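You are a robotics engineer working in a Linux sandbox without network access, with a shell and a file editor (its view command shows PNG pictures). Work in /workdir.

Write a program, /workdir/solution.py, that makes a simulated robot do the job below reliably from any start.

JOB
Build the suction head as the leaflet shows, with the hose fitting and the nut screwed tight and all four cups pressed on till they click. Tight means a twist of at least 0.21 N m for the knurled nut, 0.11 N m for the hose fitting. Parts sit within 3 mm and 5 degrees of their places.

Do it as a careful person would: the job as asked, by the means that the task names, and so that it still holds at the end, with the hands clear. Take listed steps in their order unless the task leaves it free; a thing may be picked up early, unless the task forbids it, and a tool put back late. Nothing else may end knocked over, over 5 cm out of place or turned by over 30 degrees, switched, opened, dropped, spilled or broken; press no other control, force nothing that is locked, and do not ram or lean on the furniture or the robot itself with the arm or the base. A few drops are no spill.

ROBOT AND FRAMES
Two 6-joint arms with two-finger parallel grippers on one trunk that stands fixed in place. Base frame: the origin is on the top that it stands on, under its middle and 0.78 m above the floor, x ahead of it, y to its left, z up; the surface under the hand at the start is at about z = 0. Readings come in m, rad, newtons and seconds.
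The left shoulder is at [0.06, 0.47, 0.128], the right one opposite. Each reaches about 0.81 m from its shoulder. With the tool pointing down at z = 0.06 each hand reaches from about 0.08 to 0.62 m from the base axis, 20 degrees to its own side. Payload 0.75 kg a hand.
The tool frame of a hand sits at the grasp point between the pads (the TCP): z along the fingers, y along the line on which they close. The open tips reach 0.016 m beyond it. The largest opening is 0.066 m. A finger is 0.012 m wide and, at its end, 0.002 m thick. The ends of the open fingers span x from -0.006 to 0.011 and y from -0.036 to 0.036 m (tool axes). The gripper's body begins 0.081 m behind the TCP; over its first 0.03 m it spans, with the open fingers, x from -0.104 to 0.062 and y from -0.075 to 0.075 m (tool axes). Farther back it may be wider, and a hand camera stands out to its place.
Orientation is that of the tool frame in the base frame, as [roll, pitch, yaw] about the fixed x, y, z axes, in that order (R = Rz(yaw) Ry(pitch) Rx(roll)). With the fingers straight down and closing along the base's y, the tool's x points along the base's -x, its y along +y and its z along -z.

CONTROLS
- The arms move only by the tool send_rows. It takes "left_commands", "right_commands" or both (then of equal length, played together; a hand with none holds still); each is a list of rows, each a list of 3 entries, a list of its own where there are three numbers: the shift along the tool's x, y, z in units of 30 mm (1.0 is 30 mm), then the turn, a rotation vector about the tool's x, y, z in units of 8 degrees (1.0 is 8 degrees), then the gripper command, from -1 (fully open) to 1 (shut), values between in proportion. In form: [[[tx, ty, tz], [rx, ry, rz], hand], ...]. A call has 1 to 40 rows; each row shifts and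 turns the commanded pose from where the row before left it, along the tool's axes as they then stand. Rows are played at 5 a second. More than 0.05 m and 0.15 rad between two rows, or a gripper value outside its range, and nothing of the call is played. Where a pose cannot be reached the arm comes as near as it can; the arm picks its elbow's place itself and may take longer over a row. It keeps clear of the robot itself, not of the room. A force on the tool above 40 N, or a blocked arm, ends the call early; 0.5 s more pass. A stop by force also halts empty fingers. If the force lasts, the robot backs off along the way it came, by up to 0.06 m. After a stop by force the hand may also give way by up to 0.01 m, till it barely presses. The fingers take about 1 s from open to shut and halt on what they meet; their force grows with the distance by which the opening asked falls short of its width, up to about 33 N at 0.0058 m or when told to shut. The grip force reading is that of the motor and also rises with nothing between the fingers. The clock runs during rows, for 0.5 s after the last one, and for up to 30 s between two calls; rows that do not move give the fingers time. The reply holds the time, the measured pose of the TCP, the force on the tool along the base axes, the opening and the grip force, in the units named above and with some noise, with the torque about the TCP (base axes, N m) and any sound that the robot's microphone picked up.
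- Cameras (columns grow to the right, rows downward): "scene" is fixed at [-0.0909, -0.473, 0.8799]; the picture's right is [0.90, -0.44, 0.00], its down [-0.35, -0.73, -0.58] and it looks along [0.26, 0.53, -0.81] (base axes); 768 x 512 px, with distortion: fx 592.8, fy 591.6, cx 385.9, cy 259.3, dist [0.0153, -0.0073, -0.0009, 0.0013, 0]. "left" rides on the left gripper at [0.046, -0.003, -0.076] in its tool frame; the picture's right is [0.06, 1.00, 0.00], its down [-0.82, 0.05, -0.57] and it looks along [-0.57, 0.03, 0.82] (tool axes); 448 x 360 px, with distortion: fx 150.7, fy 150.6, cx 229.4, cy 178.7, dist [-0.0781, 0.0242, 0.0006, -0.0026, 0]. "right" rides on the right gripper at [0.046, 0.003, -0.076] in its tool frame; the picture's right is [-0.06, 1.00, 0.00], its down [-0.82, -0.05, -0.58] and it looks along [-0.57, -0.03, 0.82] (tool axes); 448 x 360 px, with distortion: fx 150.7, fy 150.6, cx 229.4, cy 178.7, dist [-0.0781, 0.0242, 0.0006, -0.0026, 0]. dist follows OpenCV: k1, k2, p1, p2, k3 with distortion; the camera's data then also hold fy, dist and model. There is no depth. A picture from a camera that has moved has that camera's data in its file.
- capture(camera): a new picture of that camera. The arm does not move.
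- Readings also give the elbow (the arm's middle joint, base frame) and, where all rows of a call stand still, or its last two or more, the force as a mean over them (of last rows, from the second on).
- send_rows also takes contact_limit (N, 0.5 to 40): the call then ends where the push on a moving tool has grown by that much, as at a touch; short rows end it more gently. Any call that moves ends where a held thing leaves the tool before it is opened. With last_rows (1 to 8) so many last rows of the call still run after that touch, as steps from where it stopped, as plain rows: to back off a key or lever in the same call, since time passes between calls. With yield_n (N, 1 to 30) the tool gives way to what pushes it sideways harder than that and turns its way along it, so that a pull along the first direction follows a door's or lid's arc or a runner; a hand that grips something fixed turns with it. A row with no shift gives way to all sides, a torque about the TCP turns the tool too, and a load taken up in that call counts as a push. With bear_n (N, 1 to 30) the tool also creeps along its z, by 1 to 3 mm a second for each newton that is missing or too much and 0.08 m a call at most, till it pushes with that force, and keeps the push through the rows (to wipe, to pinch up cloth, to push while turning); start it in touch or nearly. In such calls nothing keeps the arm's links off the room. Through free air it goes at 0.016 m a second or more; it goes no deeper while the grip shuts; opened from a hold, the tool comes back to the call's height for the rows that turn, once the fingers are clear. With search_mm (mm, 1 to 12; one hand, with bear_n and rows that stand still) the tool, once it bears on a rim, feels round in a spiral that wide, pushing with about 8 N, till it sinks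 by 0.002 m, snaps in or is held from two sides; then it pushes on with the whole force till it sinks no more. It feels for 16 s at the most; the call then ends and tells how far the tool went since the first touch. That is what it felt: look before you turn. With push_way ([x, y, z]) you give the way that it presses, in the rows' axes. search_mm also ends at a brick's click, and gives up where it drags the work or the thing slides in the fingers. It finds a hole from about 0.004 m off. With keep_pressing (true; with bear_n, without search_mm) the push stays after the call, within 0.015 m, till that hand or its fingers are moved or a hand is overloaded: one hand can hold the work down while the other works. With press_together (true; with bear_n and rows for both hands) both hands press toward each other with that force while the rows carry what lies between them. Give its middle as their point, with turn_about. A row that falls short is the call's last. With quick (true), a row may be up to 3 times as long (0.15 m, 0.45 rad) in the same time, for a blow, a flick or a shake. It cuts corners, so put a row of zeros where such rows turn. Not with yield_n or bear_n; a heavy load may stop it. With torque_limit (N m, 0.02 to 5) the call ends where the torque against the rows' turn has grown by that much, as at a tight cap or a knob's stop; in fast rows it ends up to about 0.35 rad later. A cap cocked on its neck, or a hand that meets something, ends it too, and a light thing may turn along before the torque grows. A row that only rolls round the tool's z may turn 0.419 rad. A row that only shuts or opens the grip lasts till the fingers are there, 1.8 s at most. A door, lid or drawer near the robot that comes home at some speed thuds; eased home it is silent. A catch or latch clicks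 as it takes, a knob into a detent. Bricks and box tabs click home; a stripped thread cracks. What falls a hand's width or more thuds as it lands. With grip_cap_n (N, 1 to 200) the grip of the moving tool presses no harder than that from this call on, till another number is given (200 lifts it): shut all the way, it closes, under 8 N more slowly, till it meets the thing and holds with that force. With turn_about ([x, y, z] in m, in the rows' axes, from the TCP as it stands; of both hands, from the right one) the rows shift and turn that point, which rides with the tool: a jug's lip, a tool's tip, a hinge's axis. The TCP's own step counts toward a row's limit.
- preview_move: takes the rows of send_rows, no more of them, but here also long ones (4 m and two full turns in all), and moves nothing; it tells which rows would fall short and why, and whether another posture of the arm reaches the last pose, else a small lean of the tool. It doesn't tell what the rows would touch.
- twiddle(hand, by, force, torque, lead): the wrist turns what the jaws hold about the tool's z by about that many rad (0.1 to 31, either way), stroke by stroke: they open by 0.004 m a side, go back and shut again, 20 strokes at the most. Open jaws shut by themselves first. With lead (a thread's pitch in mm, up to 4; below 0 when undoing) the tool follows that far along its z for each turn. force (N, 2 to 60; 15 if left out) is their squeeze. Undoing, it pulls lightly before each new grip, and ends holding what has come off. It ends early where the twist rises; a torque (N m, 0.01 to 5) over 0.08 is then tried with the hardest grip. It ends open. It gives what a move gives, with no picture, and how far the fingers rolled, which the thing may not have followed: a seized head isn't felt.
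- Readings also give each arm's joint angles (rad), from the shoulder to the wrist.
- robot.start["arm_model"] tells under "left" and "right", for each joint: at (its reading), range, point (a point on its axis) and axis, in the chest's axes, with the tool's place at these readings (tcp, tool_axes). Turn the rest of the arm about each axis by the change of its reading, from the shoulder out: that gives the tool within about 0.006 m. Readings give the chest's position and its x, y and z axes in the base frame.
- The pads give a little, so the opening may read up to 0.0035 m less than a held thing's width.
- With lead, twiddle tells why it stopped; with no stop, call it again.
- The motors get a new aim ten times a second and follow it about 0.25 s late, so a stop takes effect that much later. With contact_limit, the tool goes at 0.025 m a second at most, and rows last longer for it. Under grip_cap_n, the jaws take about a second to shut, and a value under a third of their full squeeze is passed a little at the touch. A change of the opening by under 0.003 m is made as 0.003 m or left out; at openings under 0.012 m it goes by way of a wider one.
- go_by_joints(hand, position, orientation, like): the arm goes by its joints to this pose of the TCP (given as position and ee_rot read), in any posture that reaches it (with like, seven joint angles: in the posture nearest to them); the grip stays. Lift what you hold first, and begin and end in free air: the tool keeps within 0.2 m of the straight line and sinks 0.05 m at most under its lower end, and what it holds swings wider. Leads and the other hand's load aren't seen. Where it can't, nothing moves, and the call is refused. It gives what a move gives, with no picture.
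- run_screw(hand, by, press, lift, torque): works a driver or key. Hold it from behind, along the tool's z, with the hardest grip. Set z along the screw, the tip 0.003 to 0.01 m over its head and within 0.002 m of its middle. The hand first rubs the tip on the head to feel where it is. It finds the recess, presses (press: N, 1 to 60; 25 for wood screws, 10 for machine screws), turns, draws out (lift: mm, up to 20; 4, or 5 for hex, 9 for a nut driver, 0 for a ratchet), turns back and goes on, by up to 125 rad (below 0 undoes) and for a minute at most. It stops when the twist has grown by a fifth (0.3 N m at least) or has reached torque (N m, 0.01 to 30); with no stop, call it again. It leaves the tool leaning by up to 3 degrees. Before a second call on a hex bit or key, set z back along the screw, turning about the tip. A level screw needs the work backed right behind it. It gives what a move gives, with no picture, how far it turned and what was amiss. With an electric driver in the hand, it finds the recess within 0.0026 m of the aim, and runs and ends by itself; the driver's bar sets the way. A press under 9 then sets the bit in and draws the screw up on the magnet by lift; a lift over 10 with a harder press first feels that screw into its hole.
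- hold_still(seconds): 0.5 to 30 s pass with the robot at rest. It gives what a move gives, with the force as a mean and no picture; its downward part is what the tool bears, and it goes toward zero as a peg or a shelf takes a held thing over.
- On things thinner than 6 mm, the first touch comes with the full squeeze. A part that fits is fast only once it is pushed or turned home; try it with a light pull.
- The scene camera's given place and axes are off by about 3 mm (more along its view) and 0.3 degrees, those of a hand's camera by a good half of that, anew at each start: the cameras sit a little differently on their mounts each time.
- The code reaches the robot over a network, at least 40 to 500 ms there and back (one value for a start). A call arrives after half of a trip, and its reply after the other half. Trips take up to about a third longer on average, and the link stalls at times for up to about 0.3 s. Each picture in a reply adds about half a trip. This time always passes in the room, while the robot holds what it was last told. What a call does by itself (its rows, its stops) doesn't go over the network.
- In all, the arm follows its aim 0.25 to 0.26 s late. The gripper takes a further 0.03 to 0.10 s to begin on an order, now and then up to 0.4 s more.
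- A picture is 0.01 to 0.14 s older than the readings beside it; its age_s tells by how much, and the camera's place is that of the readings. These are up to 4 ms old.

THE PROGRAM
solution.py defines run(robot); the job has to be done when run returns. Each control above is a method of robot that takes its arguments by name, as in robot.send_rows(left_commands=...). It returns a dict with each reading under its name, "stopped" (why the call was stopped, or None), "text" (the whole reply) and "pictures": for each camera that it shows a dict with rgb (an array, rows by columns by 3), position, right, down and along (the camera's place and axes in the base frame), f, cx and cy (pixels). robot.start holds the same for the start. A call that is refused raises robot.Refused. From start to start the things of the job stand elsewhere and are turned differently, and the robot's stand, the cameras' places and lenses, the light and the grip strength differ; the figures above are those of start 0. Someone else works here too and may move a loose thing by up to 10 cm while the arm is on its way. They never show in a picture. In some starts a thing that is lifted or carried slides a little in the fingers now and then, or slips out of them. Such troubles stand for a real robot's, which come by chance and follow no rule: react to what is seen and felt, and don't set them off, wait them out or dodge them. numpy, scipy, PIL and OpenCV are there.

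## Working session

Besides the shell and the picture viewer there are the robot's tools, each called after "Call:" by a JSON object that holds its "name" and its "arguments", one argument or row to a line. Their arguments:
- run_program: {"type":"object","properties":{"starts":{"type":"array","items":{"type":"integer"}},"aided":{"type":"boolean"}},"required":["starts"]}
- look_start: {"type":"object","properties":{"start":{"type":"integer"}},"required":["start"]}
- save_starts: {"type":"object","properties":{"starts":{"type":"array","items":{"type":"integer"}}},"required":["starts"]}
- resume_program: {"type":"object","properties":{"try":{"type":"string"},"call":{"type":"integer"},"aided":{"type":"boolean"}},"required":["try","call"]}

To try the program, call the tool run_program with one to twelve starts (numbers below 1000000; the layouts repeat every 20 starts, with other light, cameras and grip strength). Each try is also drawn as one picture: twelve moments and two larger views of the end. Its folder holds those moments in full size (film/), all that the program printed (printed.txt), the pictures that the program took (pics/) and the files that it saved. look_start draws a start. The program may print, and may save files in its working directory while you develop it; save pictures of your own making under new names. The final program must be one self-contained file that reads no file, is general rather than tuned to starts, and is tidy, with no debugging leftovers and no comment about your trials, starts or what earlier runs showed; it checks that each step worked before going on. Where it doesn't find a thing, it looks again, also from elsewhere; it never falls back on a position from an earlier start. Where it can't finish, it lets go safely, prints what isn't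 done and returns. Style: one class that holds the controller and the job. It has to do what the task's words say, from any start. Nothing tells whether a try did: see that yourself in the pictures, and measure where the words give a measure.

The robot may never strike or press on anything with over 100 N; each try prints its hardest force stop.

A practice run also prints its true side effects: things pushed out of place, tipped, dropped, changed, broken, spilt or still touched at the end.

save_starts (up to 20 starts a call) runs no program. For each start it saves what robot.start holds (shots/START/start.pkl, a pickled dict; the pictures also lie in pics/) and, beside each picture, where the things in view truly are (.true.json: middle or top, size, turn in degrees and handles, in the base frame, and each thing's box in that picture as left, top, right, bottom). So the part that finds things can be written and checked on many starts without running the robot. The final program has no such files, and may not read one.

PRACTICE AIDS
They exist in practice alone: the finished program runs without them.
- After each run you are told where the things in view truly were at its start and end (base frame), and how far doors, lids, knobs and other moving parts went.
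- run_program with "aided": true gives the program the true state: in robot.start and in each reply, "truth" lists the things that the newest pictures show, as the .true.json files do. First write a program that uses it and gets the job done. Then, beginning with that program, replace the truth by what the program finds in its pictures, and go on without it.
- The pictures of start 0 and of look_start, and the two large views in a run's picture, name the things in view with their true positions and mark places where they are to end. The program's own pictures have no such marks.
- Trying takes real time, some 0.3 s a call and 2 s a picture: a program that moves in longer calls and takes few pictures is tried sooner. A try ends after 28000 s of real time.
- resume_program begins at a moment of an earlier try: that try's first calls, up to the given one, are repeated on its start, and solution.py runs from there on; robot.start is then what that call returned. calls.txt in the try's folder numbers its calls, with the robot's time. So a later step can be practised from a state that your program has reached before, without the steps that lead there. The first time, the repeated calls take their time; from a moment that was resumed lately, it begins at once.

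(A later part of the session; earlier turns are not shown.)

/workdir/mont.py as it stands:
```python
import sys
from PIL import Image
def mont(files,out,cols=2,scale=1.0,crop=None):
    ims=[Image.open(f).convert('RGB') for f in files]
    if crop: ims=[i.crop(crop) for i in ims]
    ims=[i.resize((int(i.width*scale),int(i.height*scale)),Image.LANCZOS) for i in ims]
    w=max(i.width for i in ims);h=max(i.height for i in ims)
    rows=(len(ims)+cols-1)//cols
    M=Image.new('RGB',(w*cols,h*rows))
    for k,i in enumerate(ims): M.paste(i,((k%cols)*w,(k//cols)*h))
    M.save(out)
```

View /workdir/v/m0.png

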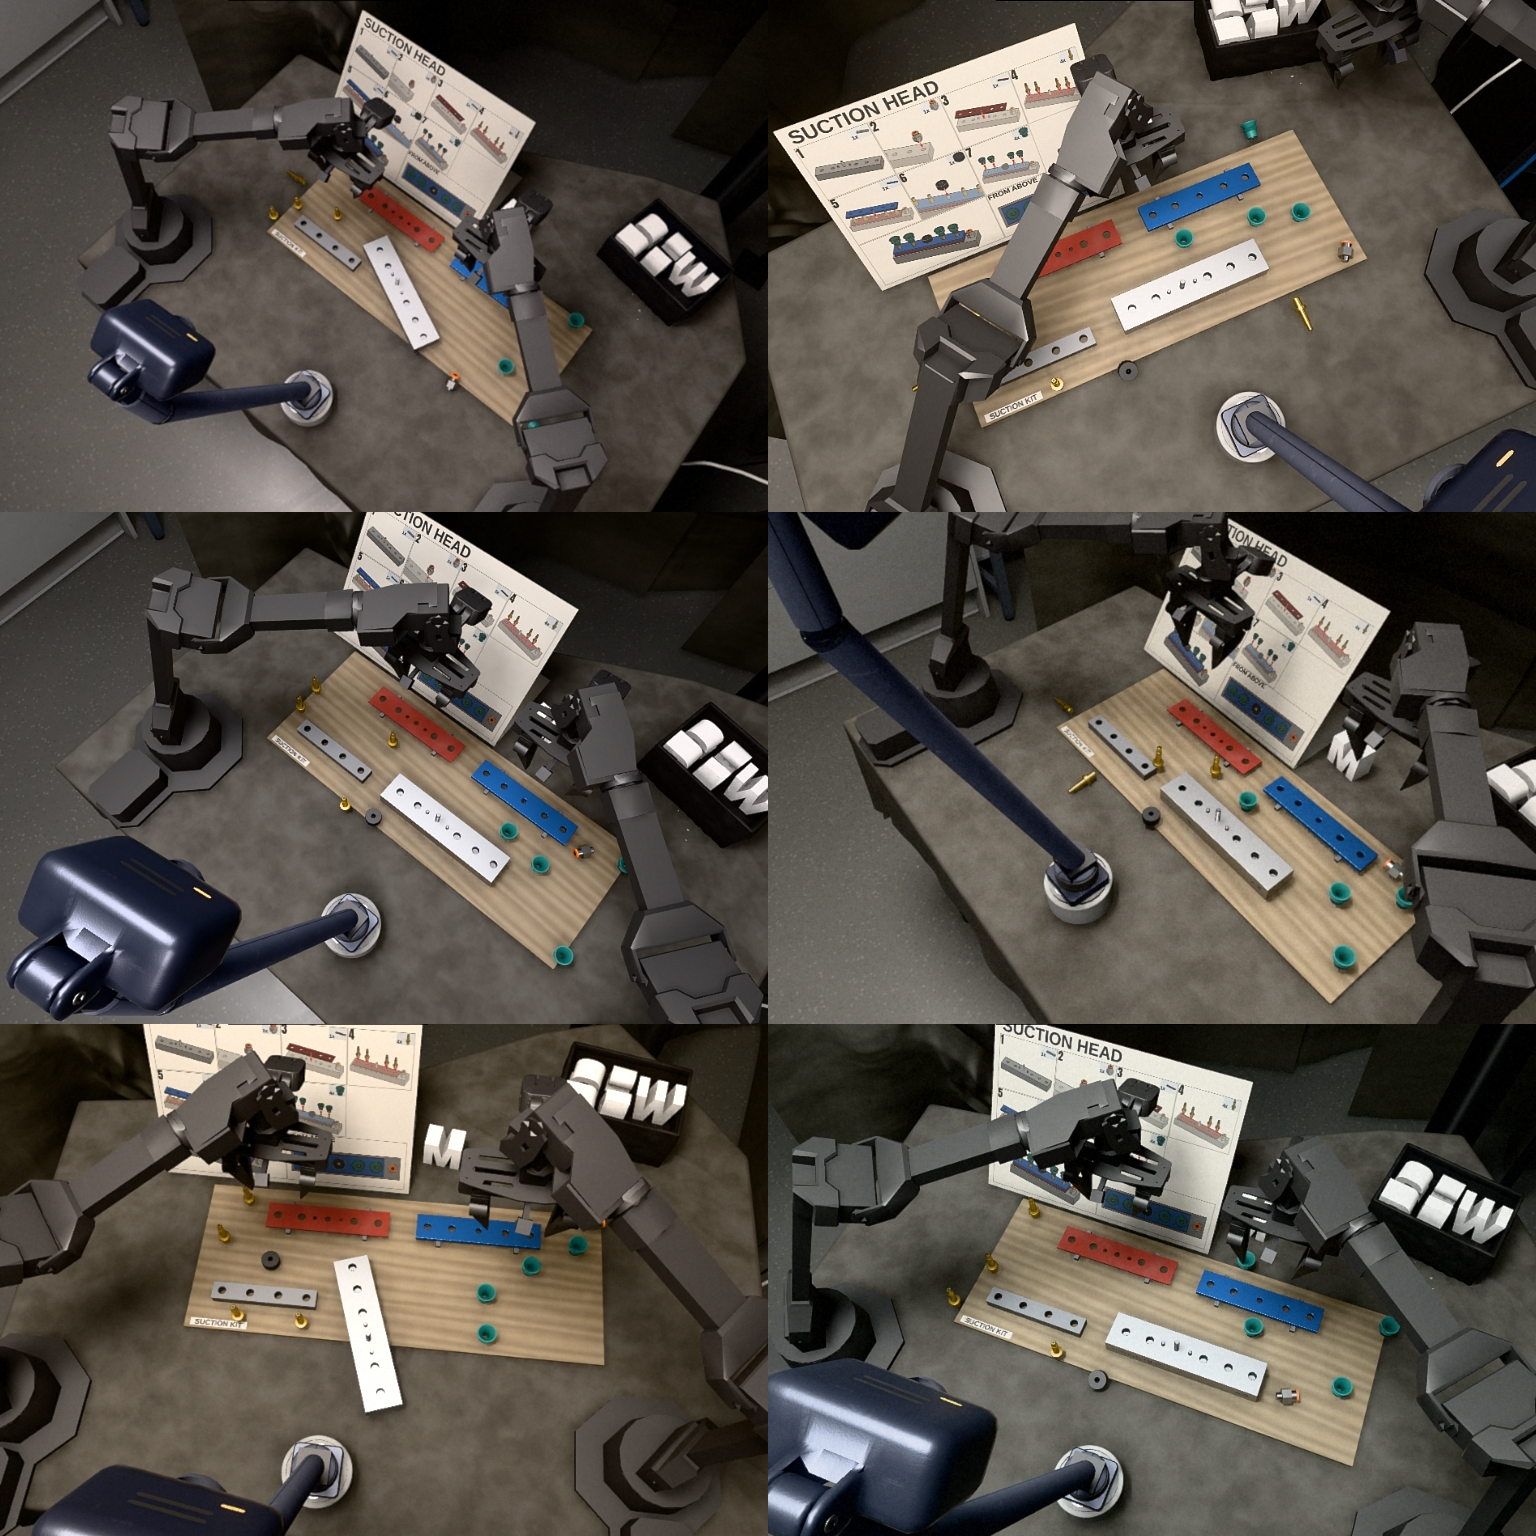

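View /workdir/v/m1.png

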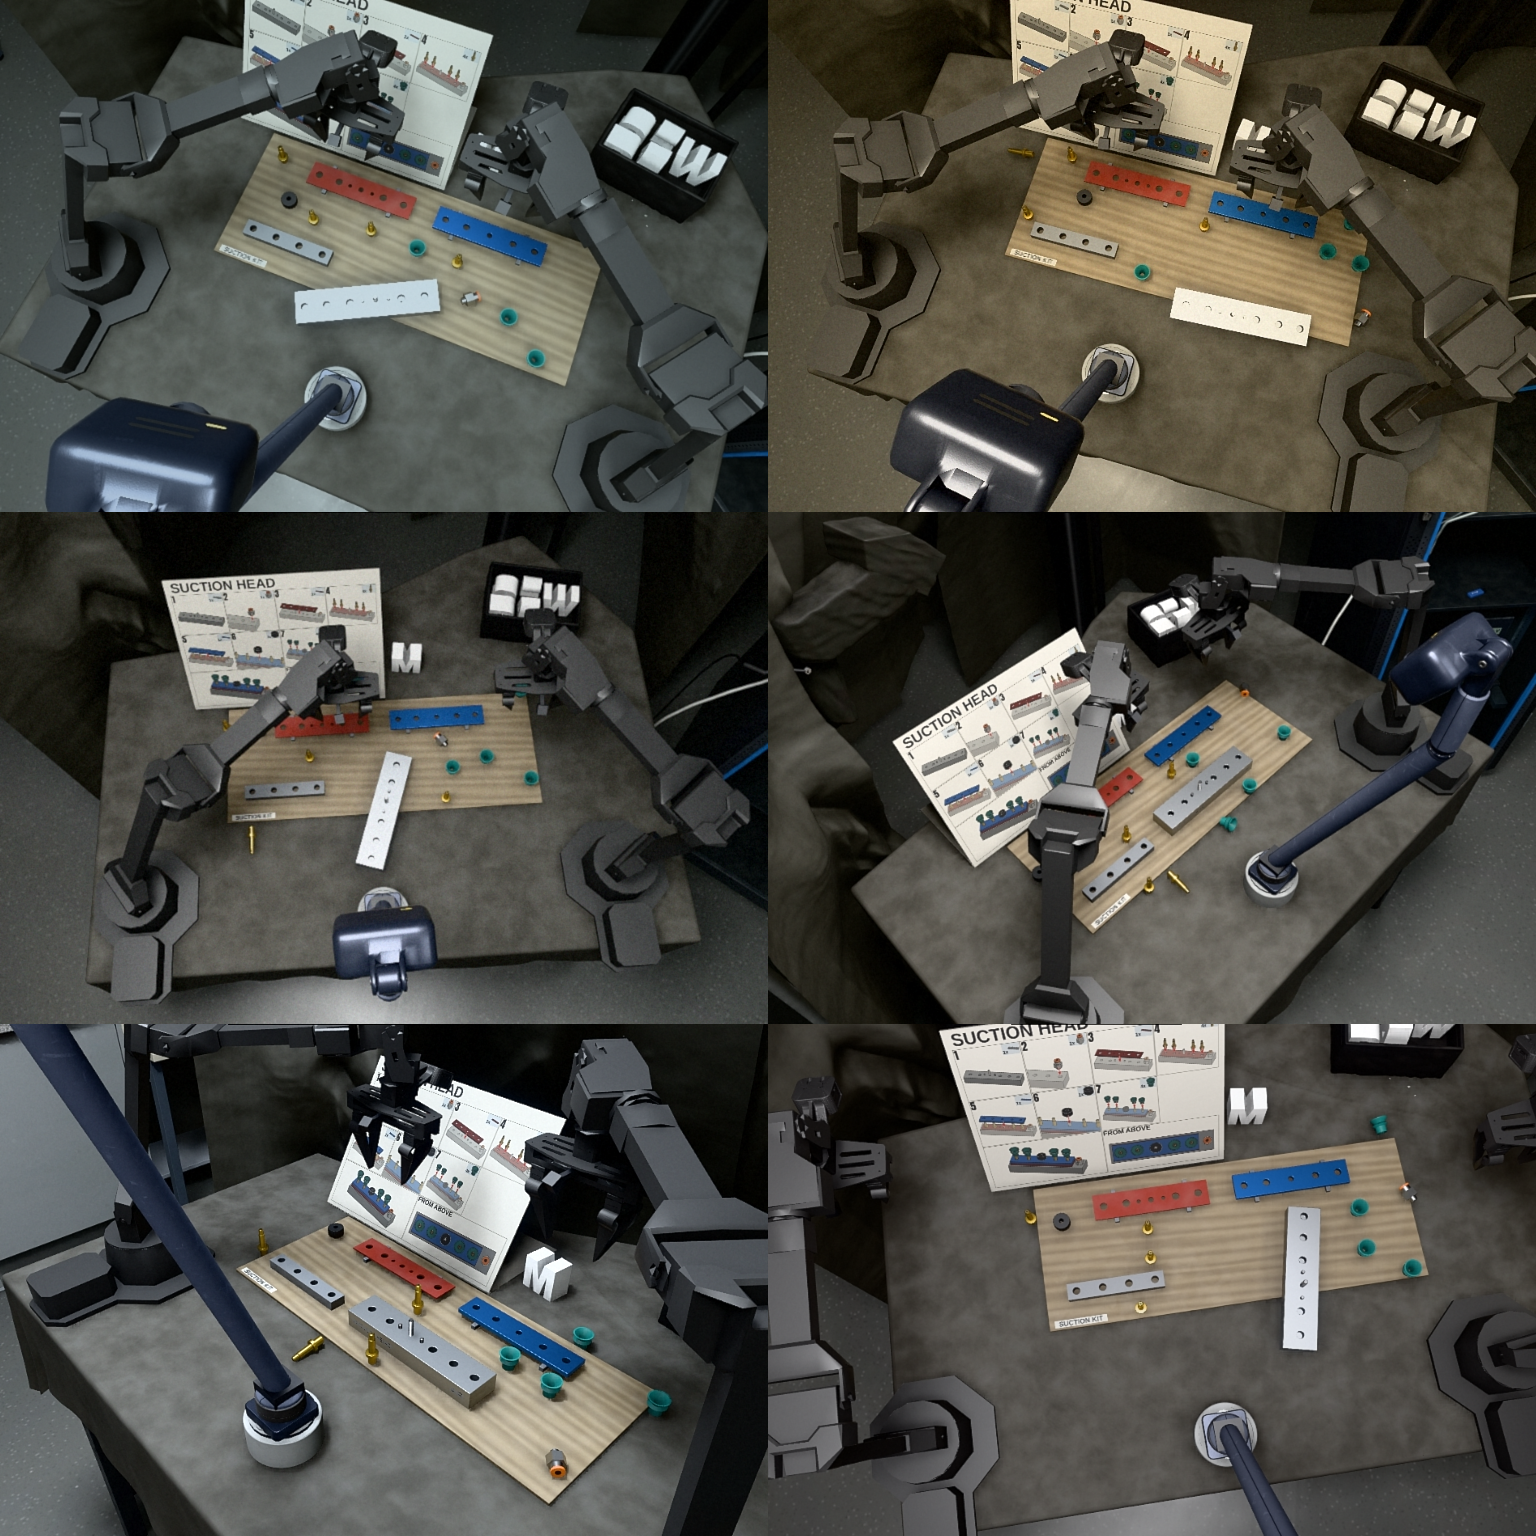

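View /workdir/v/m2.png

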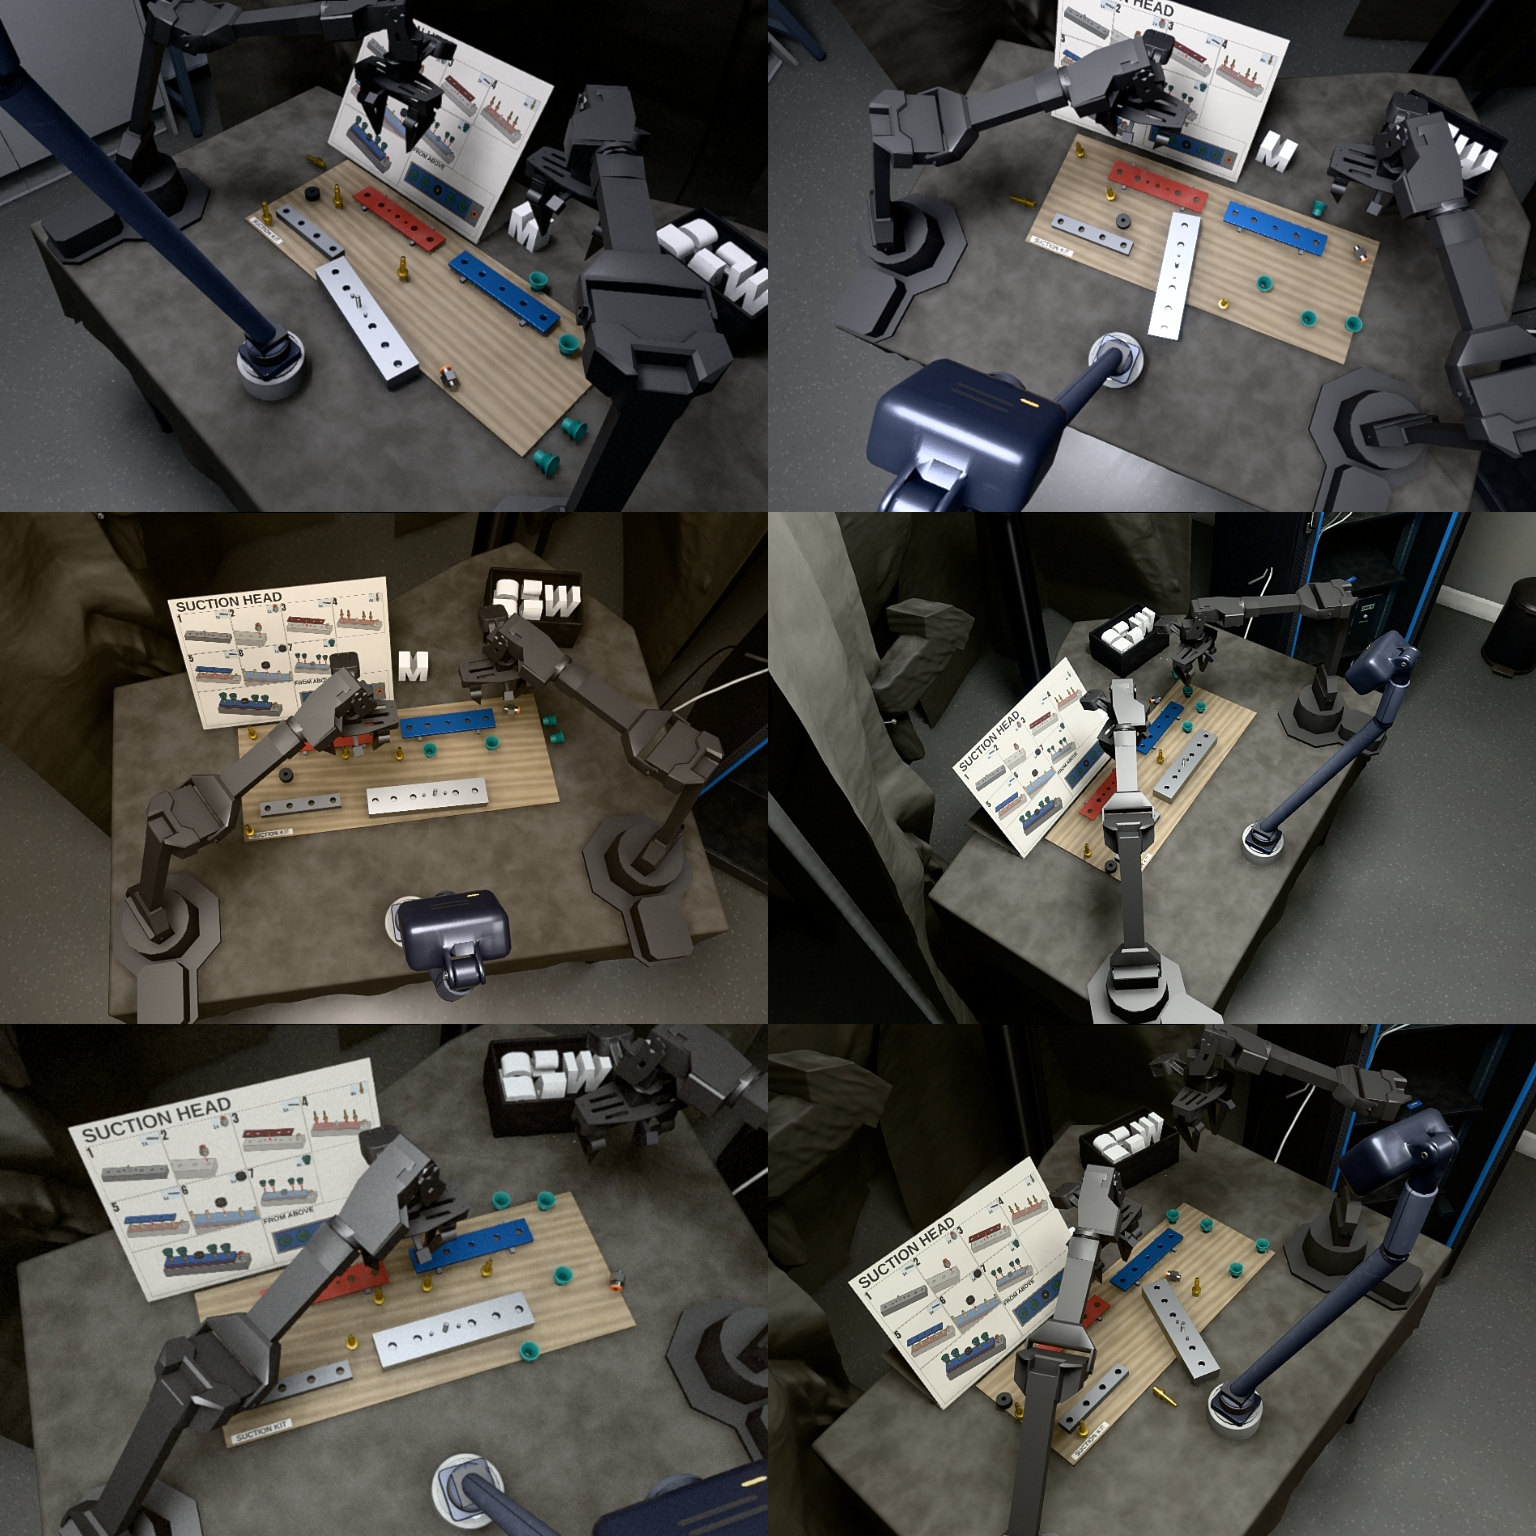

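```bash
cd /workdir; python3 - <<'E'
import json,pickle
for s in range(20):
    T=[]
    for c in ('scene','left','right'):
        for t in json.load(open(f'/workdir/shots/{s}/pics/000_{c}.true.json'))['things']:
            if not any(u['name']==t['name'] and u['centre']==t['centre'] for u in T): T.append(t)
    print('---',s, end=' ')
    ab={'manifold block':'B','fibre gasket':'G','clamp plate':'P','cup stem':'s','bellows cup':'c','knurled nut':'N','hose fitting':'F','suction kit board':'bd','suction head leaflet':'L'}
    T.sort(key=lambda t:list(ab).index(t['name']) if t['name'] in ab else 99)
    for t in T:
        n=ab.get(t['name'],t['name'])
        c=t['centre']
        e=f"y{t['yaw']:.0f}" if n in 'BGPF' or t['tilt'] else ''
        print(f"{n}({c[0]*1000:.0f},{c[1]*1000:.0f},{c[2]*1000:.0f}){e}{'T'+str(t['tilt']) if t['tilt'] else ''}",end=' ')
    print()
E
```

```text
--- 0 B(228,-22,37)y-90 G(363,148,16)y-90 P(364,-102,18)y-90 s(155,266,12)y-152T109 s(290,349,34) s(164,-5,34) s(294,-24,34) c(307,83,19) c(171,-293,19) c(305,-191,19) c(207,-175,19) N(276,286,16) F(297,-293,17)y-164T90 bd(288,23,12) L(525,225,133) letter a(590,-314,72) 
--- 1 B(281,-2,37)y-116 G(417,107,16)y-90 P(417,-143,18)y-90 s(297,295,34) s(351,352,8)y163T99 s(332,212,34) s(247,320,28) c(291,-257,19) c(305,-323,19) c(457,-310,19) c(235,-371,12)y-173T72 N(434,248,16) F(204,-195,14)y-171T53 bd(342,-18,12) L(575,175,133) letter m(561,-88,30) 
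--- 2 B(232,-13,37)y-90 G(367,157,16)y-90 P(367,-93,18)y-90 s(329,304,34) s(262,411,8)y172T99 s(173,234,34) s(122,-158,8)y95T99 c(294,-160,19) c(307,-37,19) c(272,-229,19) c(446,-228,12)y-151T73 N(152,129,13)y-52T25 F(184,-266,17)y-37T90 bd(292,32,12) letter m(511,-38,30) letter a(590,-314,72) 
--- 3 B(232,-13,37)y-90 G(367,157,16)y-90 P(367,-93,18)y-90 s(305,164,34) s(153,150,28) s(299,354,34) s(249,349,34) c(185,-294,19) c(383,-295,19) c(286,-181,19) c(300,-105,19) N(169,96,16) F(358,-227,17)y145T90 bd(292,32,12) L(525,225,133) letter m(511,-38,30) 
--- 4 B(232,-63,37)y-90 G(367,107,16)y-90 P(367,-143,18)y-90 s(205,350,8)y-5T99 s(244,113,34)y69T5 s(309,38,34) s(122,171,8)y46T99 c(358,-317,19) c(216,-319,19) c(288,-251,19) c(304,-45,19) N(165,35,16) F(390,-277,17)y97T90 bd(292,-18,12) L(525,175,133) letter m(511,-88,30) 
--- 5 B(217,-44,35)y19T1 G(410,44,16)y-90 P(411,-206,18)y-90 s(224,159,34) s(222,59,34) s(431,180,34) s(357,207,34) c(354,-293,19) c(300,-223,19) c(399,-367,19) c(233,-228,19) N(324,125,16) F(447,-395,17)y-86T90 bd(335,-82,12) L(575,125,133) letter m(561,-138,30) 
--- 6 B(232,-63,37)y-90 G(367,107,16)y-90 P(367,-143,18)y-90 s(394,274,34) s(192,322,28) s(270,292,34) s(167,127,34) c(392,-347,19) c(267,-301,19) c(315,-147,19) c(431,-100,13) N(152,50,13)y-92T24 F(228,-228,17)y-71T90 bd(292,-18,12) L(525,175,133) letter m(511,-88,30) 
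--- 7 B(169,14,35)y117T3 G(367,107,16)y-90 P(367,-143,18)y-90 s(296,58,34) s(296,-106,34) s(373,267,34) s(278,163,34) c(183,-284,19) c(234,-220,19) c(294,-31,19) N(298,221,16) F(244,-149,17)y-59T90 bd(292,-18,12) L(525,175,133) letter m(511,-88,30) letter r(591,-304,72) 
--- 8 B(158,-194,35)y-87T9 G(367,57,16)y-90 P(367,-193,18)y-90 s(374,302,8)y-44T99 s(312,-91,34) s(384,195,34) s(246,239,34) c(393,-358,19) c(322,-324,19) c(192,-2,19) c(315,-386,19) N(310,147,16) F(217,-410,11)y-113T90 bd(292,-68,12) L(525,125,133) letter m(511,-138,30) 
--- 9 B(212,-16,35)y162T1 G(417,107,16)y-90 P(417,-143,18)y-90 s(340,135,34) s(171,261,8)y46T99 s(420,310,34) s(230,-145,34) c(296,-165,19) c(466,-334,19) c(260,-326,19) c(315,-239,19) N(413,242,16) F(363,-149,17)y43T90 bd(342,-18,12) L(575,175,133) letter m(561,-88,30) 
--- 10 B(232,-63,37)y-90 G(367,107,16)y-90 P(367,-143,18)y-90 s(124,124,8)y-95T99 s(152,176,28) s(310,-46,34) s(262,131,34) c(146,-43,12)y113T71 c(170,-137,19) c(302,-103,19) c(212,-303,19) N(321,306,16) F(364,-348,17)y-74T90 bd(292,-18,12) L(525,175,133) letter m(511,-88,30) 
--- 11 B(232,-13,37)y-90 G(367,157,16)y-90 P(367,-93,18)y-90 s(227,369,28) s(304,58,34) s(122,109,8)y-89T99 s(174,23,34) c(311,-119,19) c(431,-163,13) c(309,-192,19) c(391,-307,13) N(357,322,16) F(210,-272,17)y-140T90 bd(292,32,12) L(525,225,133) letter m(511,-38,30) 
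--- 12 B(236,-173,35)y-13T1 G(417,57,16)y-90 P(417,-193,18)y-90 s(226,103,34) s(362,71,34) s(414,270,28) s(309,74,34) c(271,-294,19) c(224,-363,19) c(344,-298,19) c(495,-374,13)y91T83 N(399,217,16) F(360,-394,17)y-24T90 letter a(640,-414,72) letter r(641,-354,72) letter w(659,-484,72) 
--- 13 B(157,-31,35)y-104T4 G(367,107,16)y-90 P(367,-143,18)y-90 s(311,212,34) s(271,-4,34) s(369,353,8)y164T99 s(185,267,34) c(420,-175,19) c(177,-374,12)y-158T74 c(245,-371,12)y-125T73 c(349,-286,19) N(291,265,16) F(177,-198,17)y75T90 bd(292,-18,12) L(525,175,133) letter r(591,-304,72) 
--- 14 B(192,-40,35)y-170T1 G(356,61,16)y-90 P(357,-189,18)y-90 s(226,306,8)y17T99 s(173,-146,34) s(364,236,34) s(298,140,34) c(227,-384,19) c(239,-205,19) c(206,-303,19) c(431,-258,12)y80T72 N(258,95,16) F(369,-361,17)y-138T90 bd(282,-64,12) L(525,125,133) letter r(591,-354,72) 
--- 15 B(251,-71,37)y88 G(417,107,16)y-90 P(417,-143,18)y-90 s(443,277,34) s(227,296,34) s(353,-28,34) s(371,85,34) c(353,-372,12)y169T72 c(356,-94,19) c(355,-227,19) c(396,-366,12)y4T72 N(342,214,16) F(433,-288,17)y-112T90 bd(342,-18,12) letter m(561,-88,30) letter r(641,-304,72) 
--- 16 B(282,-113,37)y-90 G(417,57,16)y-90 P(417,-193,18)y-90 s(229,203,34) s(351,-94,34) s(348,82,34) s(348,247,34) c(485,-404,12)y108T72 c(353,-316,19) c(347,-232,19) c(416,-351,19) N(280,247,16) F(485,-283,11)y-31T90 bd(342,-68,12) L(575,125,133) letter m(561,-138,30) 
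--- 17 B(232,-63,37)y-90 G(367,107,16)y-90 P(367,-143,18)y-90 s(258,93,34) s(317,-49,34) s(314,-149,34) s(318,31,34) c(269,-262,19) c(406,-290,19) c(431,-220,13) c(166,-162,19) N(315,307,16) F(239,-347,17)y-127T90 bd(292,-18,12) letter r(591,-304,72) letter a(590,-364,72) 
--- 18 B(193,-82,35)y-26T1 G(367,57,16)y-90 P(367,-193,18)y-90 s(302,255,34) s(187,208,34) s(122,51,8)y92T99 s(227,-186,34) c(324,-354,19) c(190,-381,19) c(194,-285,19) c(402,-328,19) N(347,253,16) F(292,-191,17)y20T90 bd(292,-68,12) L(525,125,133) letter m(511,-138,30) 
--- 19 B(209,-130,37)y-70 G(367,57,16)y-90 P(367,-193,18)y-90 s(204,36,34) s(180,184,34) s(166,304,8)y2T99 s(252,302,8)y170T99 c(310,-15,19) c(233,-407,13) c(388,-396,19) c(315,-422,13)y-14T83 N(343,241,16) F(417,-207,17)y179T90 bd(292,-68,12) L(526,121,133) letter m(511,-138,30) 
```

```bash
cd /workdir; python3 -c "
from mont import *
mont(['shots/12/pics/000_scene.png'],'v/a.png',1,4.5,(160,0,480,180))
mont(['shots/11/pics/000_scene.png'],'v/b.png',1,3.3,(230,180,690,490))
"
```

```text
(no output)
```

View /workdir/v/a.png

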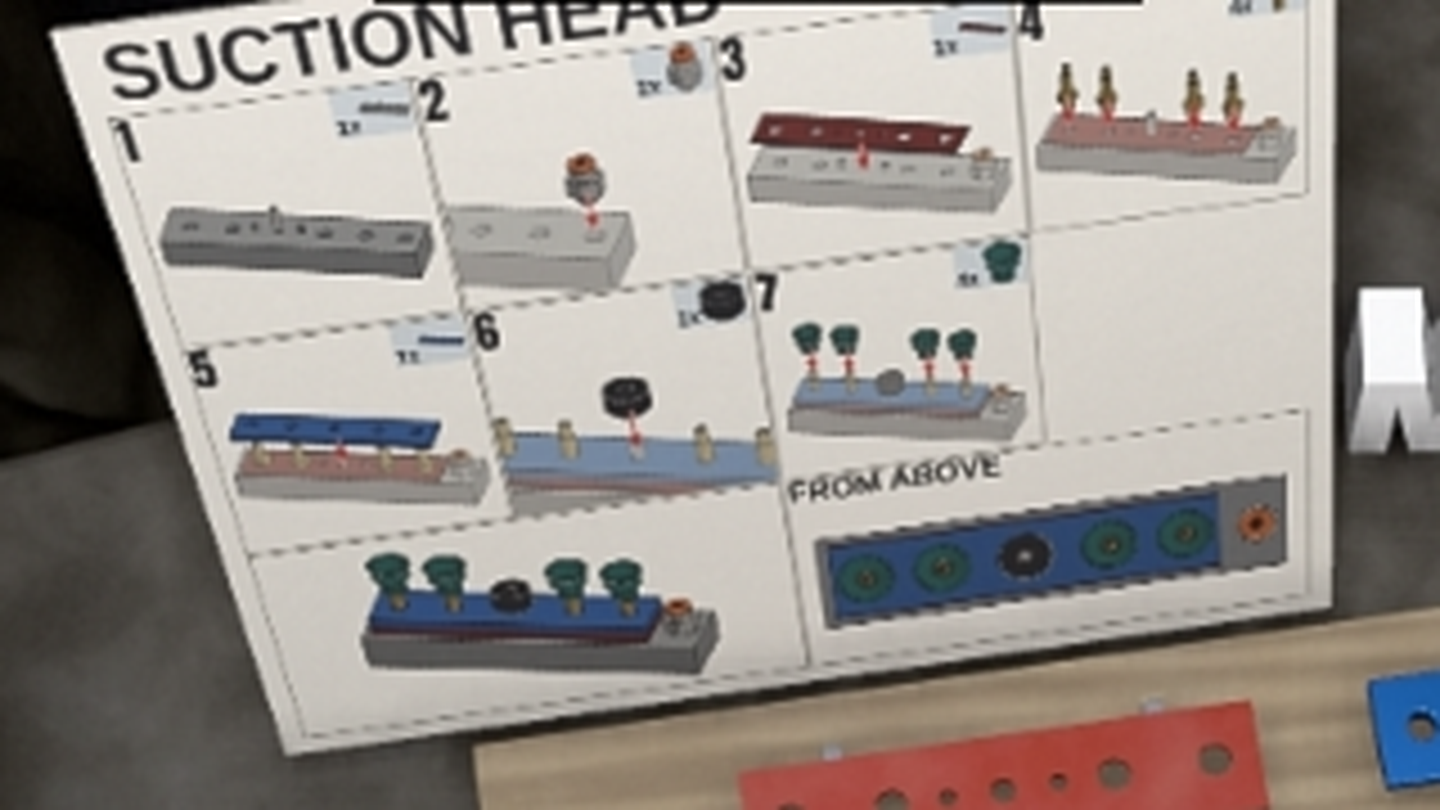

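View /workdir/v/b.png

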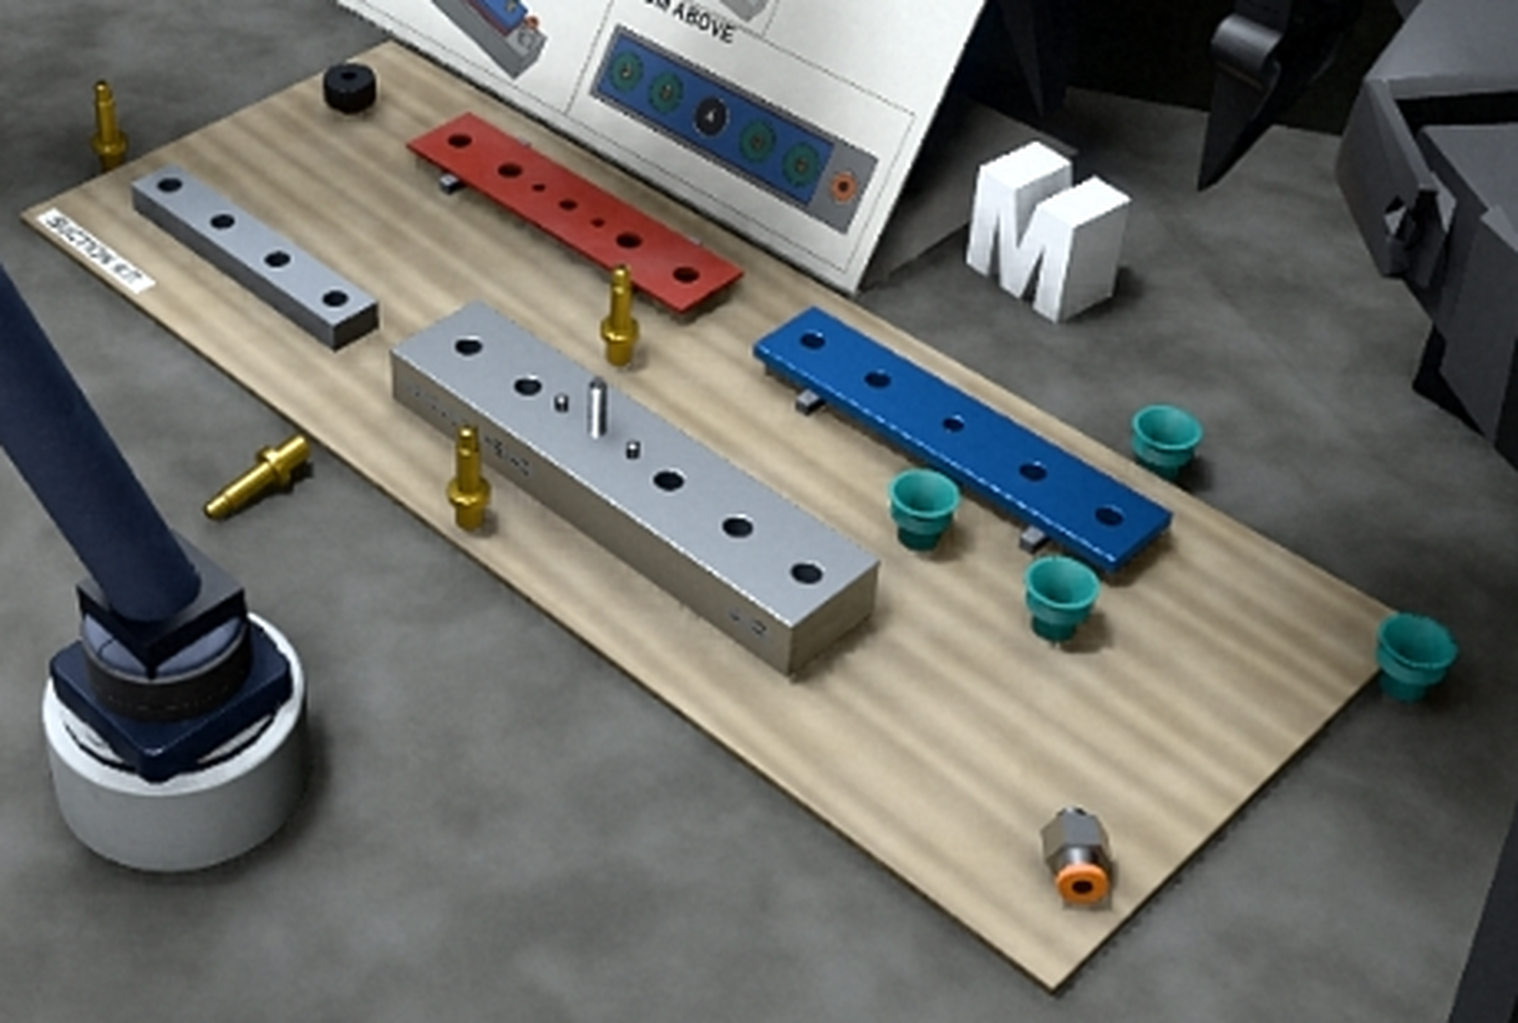

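Call:
{"name": "look_start", "arguments": {
  "start": 12
}}

```text
clock: 0.0
left_position: [0.3963, 0.4696, 0.2568]
left_ee_rot: [3.14, -0.016, 3.141]
left_force: [-0.7, 0.3, -0.7]
left_ft_torque: [0.02, -0.02, 0.01]
left_finger_gap: 0.066
left_finger_force: 0.1
left_joint angles: [0.002, -0.063, 0.0, 1.55, -0.002, 1.672, 0.0]
left_elbow: [0.0999, 0.4701, 0.4311]
right_position: [0.3177, -0.4264, 0.2628]
right_ee_rot: [-3.136, -0.011, -3.14]
right_force: [-0.5, 0.0, 0.8]
right_ft_torque: [-0.01, -0.01, -0.01]
right_finger_gap: 0.066
right_finger_force: 0.0
right_joint angles: [0.169, -0.309, 0.0, 1.778, -0.002, 1.686, 0.166]
right_elbow: [0.0261, -0.4758, 0.4319]
chest position: [0.0001, -0.0001, 0.1281]
chest axes: [[1.0, 0.0, 0.0], [0.0, 1.0, 0.0], [0.0, 0.0, 1.0]]
pictures: runs/002_start12/pics/000_scene.png, runs/002_start12/pics/000_right.png, runs/002_start12/pics/000_left.png
```

View /workdir/runs/002_start12/pics/000_scene.png

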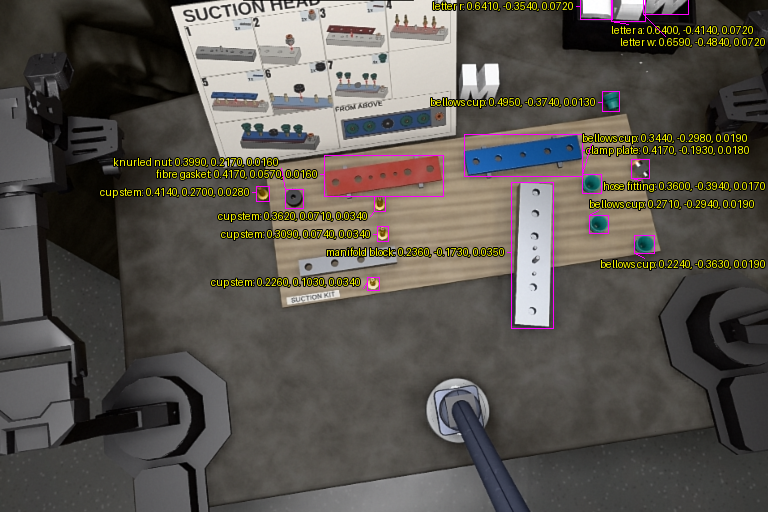

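```bash
cd /workdir; python3 - <<'E'
import pickle,numpy as np
for s in range(20):
    d=pickle.load(open(f'shots/{s}/start.pkl','rb'))
    p=d['pictures']['scene']
    print(s,p['position'],p['along'],p['f'],p['rgb'].shape,'|',d['left_position'],d['right_position'],d['pictures']['left']['f'],d['pictures']['left']['rgb'].shape, d['arm_model']['left']['point'][0],d['arm_model']['right']['point'][0], d['left_finger_gap'])
E
python3 -c "import cv2,scipy,numpy;print(cv2.__version__,scipy.__version__,numpy.__version__)"; python3 -c "import mujoco" ; python3 -c "import matplotlib"; python3 -c "import torch"; python3 -c "import sklearn"
```

```text
0 [-0.0909 -0.473   0.8799] [ 0.2555  0.5255 -0.8115] 592.8 (512, 768, 3) | [0.3345, 0.1097, 0.2271] [0.3817, -0.3048, 0.2284] 150.7 (360, 448, 3) [0.06, 0.47, -0.048] [0.06, -0.47, -0.048] 0.066
1 [-0.1101 -0.2862  1.3397] [ 0.3043  0.2504 -0.9191] 684.1 (512, 768, 3) | [0.3137, 0.1615, 0.2511] [0.3202, -0.1486, 0.2759] 150.7 (360, 448, 3) [0.06, 0.47, -0.048] [0.06, -0.47, -0.048] 0.066
2 [-0.0253  0.1666  1.054 ] [ 0.2922 -0.1312 -0.9473] 684.1 (512, 768, 3) | [0.351, 0.0371, 0.2291] [0.3644, -0.3114, 0.252] 150.7 (360, 448, 3) [0.06, 0.47, -0.048] [0.06, -0.47, -0.048] 0.0659
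3 [-0.0701 -0.1379  1.0225] [ 0.2966  0.249  -0.922 ] 585.2 (512, 768, 3) | [0.3298, 0.1246, 0.2275] [0.3368, -0.1039, 0.2271] 150.7 (360, 448, 3) [0.06, 0.47, -0.048] [0.06, -0.47, -0.048] 0.0659
4 [-0.2115 -0.4337  0.8564] [ 0.4045  0.4983 -0.7668] 631.9 (512, 768, 3) | [0.3329, 0.1152, 0.2273] [0.3582, -0.2136, 0.2283] 150.7 (360, 448, 3) [0.06, 0.47, -0.048] [0.06, -0.47, -0.048] 0.066
5 [-0.1158 -0.1116  1.0331] [ 0.3764  0.041  -0.9256] 684.1 (512, 768, 3) | [0.344, 0.0764, 0.2278] [0.2737, -0.2236, 0.3201] 150.7 (360, 448, 3) [0.06, 0.47, -0.048] [0.06, -0.47, -0.048] 0.0659
6 [-0.1517 -0.1604  1.015 ] [ 0.4331  0.1666 -0.8858] 684.1 (512, 768, 3) | [0.3397, 0.0937, 0.2272] [0.323, -0.1411, 0.2275] 150.7 (360, 448, 3) [0.06, 0.47, -0.048] [0.06, -0.47, -0.048] 0.0659
7 [-0.0739 -0.1142  1.0591] [ 0.3014  0.1205 -0.9459] 616.5 (512, 768, 3) | [0.3373, 0.1006, 0.2283] [0.3226, -0.143, 0.2686] 150.7 (360, 448, 3) [0.06, 0.47, -0.048] [0.06, -0.47, -0.048] 0.0659
8 [-0.0918 -0.1047  1.0617] [ 0.2875  0.0774 -0.9546] 585.9 (512, 768, 3) | [0.3421, 0.0875, 0.2281] [0.3003, -0.1854, 0.2504] 150.7 (360, 448, 3) [0.06, 0.47, -0.048] [0.06, -0.47, -0.048] 0.066
9 [-0.1943  0.0035  1.3736] [ 0.3371 -0.0226 -0.9412] 684.1 (512, 768, 3) | [0.3473, 0.059, 0.2273] [0.3088, -0.2822, 0.2967] 150.7 (360, 448, 3) [0.06, 0.47, -0.048] [0.06, -0.47, -0.048] 0.0661
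10 [-0.2761  0.5875  1.1937] [ 0.421  -0.4188 -0.8046] 684.1 (512, 768, 3) | [0.3431, 0.077, 0.2267] [0.3567, -0.215, 0.228] 150.7 (360, 448, 3) [0.06, 0.47, -0.048] [0.06, -0.47, -0.048] 0.066
11 [-0.3161 -0.5255  0.6935] [ 0.5549  0.5854 -0.5911] 684.1 (512, 768, 3) | [0.3219, 0.1432, 0.2278] [0.3001, -0.1857, 0.2672] 150.7 (360, 448, 3) [0.06, 0.47, -0.048] [0.06, -0.47, -0.048] 0.0659
12 [0.0155 0.115  1.135 ] [ 0.2178 -0.0334 -0.9754] 670.6 (512, 768, 3) | [0.3963, 0.4696, 0.2568] [0.3177, -0.4264, 0.2628] 150.7 (360, 448, 3) [0.06, 0.47, -0.048] [0.06, -0.47, -0.048] 0.066
13 [-0.243  -0.5047  0.8262] [ 0.4714  0.4914 -0.7324] 631.3 (512, 768, 3) | [0.3408, 0.0887, 0.2278] [0.3443, -0.2351, 0.2297] 150.7 (360, 448, 3) [0.06, 0.47, -0.048] [0.06, -0.47, -0.048] 0.0659
14 [-0.0695 -0.0974  1.0283] [ 0.2619  0.1038 -0.9595] 540.7 (512, 768, 3) | [0.3391, 0.0943, 0.2278] [0.3476, -0.2772, 0.2585] 150.7 (360, 448, 3) [0.06, 0.47, -0.048] [0.06, -0.47, -0.048] 0.0661
15 [-0.2137  0.079   1.3584] [ 0.3719 -0.0512 -0.9268] 684.1 (512, 768, 3) | [0.2809, 0.0653, 0.2644] [0.3626, -0.2053, 0.2295] 150.7 (360, 448, 3) [0.06, 0.47, -0.048] [0.06, -0.47, -0.048] 0.066
16 [-0.2464  0.8827  1.4628] [ 0.3196 -0.516  -0.7947] 684.1 (512, 768, 3) | [0.3475, 0.0586, 0.2263] [0.3417, -0.2396, 0.2282] 150.7 (360, 448, 3) [0.06, 0.47, -0.048] [0.06, -0.47, -0.048] 0.066
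17 [-0.078   0.146   1.0048] [ 0.389  -0.1206 -0.9133] 671.3 (512, 768, 3) | [0.2882, 0.0047, 0.2265] [0.3596, -0.3208, 0.229] 150.7 (360, 448, 3) [0.06, 0.47, -0.048] [0.06, -0.47, -0.048] 0.0661
18 [-0.282   0.5803  1.1434] [ 0.4035 -0.4953 -0.7693] 684.1 (512, 768, 3) | [0.2882, 0.0015, 0.2273] [0.3068, -0.2845, 0.3317] 150.7 (360, 448, 3) [0.06, 0.47, -0.048] [0.06, -0.47, -0.048] 0.066
19 [-0.4937  1.1014  1.1529] [ 0.4392 -0.6611 -0.6084] 684.1 (512, 768, 3) | [0.2887, 0.0086, 0.2276] [0.31, -0.2804, 0.3119] 150.7 (360, 448, 3) [0.06, 0.47, -0.048] [0.06, -0.47, -0.048] 0.066
4.12.0 1.16.1 2.3.5Traceback (most recent call last):
  File "<string>", line 1, in <module>
    import matplotlib
ModuleNotFoundError: No module named 'matplotlib'
Traceback (most recent call last):
  File "<string>", line 1, in <module>
    import torch
ModuleNotFoundError: No module named 'torch'
Traceback (most recent call last):
  File "<string>", line 1, in <module>
    import sklearn
ModuleNotFoundError: No module named 'sklearn'
```

```bash
cd /workdir
cat > solution.py <<'E'
import os, sys, time, numpy as np
def run(robot):
    print(os.getcwd(), sys.version, os.path.exists('/workdir/mont.py'), os.cpu_count(), __file__)
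    print([a for a in dir(robot) if not a.startswith('_')])
    print(robot.start.keys())
    def show(tag, r, t0):
        print('##', tag, round(time.time()-t0,2), list(r['pictures']), r['clock'], r['right_position'], r['right_ee_rot'], r['right_force'], r['right_finger_gap'], r['stopped'])
    z=[[0,0,0],[0,0,0],-1]
    t=time.time(); r=robot.send_rows(right_commands=[z]); show('zero',r,t); print(r['text']); print(r.keys())
    for i in range(2):
        t=time.time(); r=robot.send_rows(right_commands=[z]); show('zero',r,t)
    t=time.time(); r=robot.send_rows(right_commands=[[[1,0,0],[0,0,0],-1]]*3+[[[0,0,1],[0,0,0],-1]]*4); show('mv',r,t); print(r['text'])
    for i in range(2):
        t=time.time(); r=robot.send_rows(right_commands=[z]); show('zero',r,t)
    t=time.time(); r=robot.capture(camera='right'); show('cap',r,t); print(r['text']); print(r.get('truth'))
    for ax in range(3):
      for sg in (1,-1):
        for i in range(6):
            d=[0,0,0]; d[ax]=sg/30
            t=time.time(); r=robot.send_rows(right_commands=[[d,[0,0,0],-1]]); show('1mm %d %d'%(ax,sg),r,t)
    t=time.time(); r=robot.hold_still(seconds=10); show('hold',r,t)
    for g in (0,0.5,1):
        t=time.time(); r=robot.send_rows(right_commands=[[[0,0,0],[0,0,0],g]]); show('grip',r,t)
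        t=time.time(); r=robot.capture(camera='right'); show('cap',r,t)
    t=time.time(); r=robot.capture(camera='scene'); show('cap',r,t)
    r=robot.preview_move(right_commands=[[[0,0,0],[0,11,0],-1]]); print(r['text'])
E
```

```text
(no output)
```

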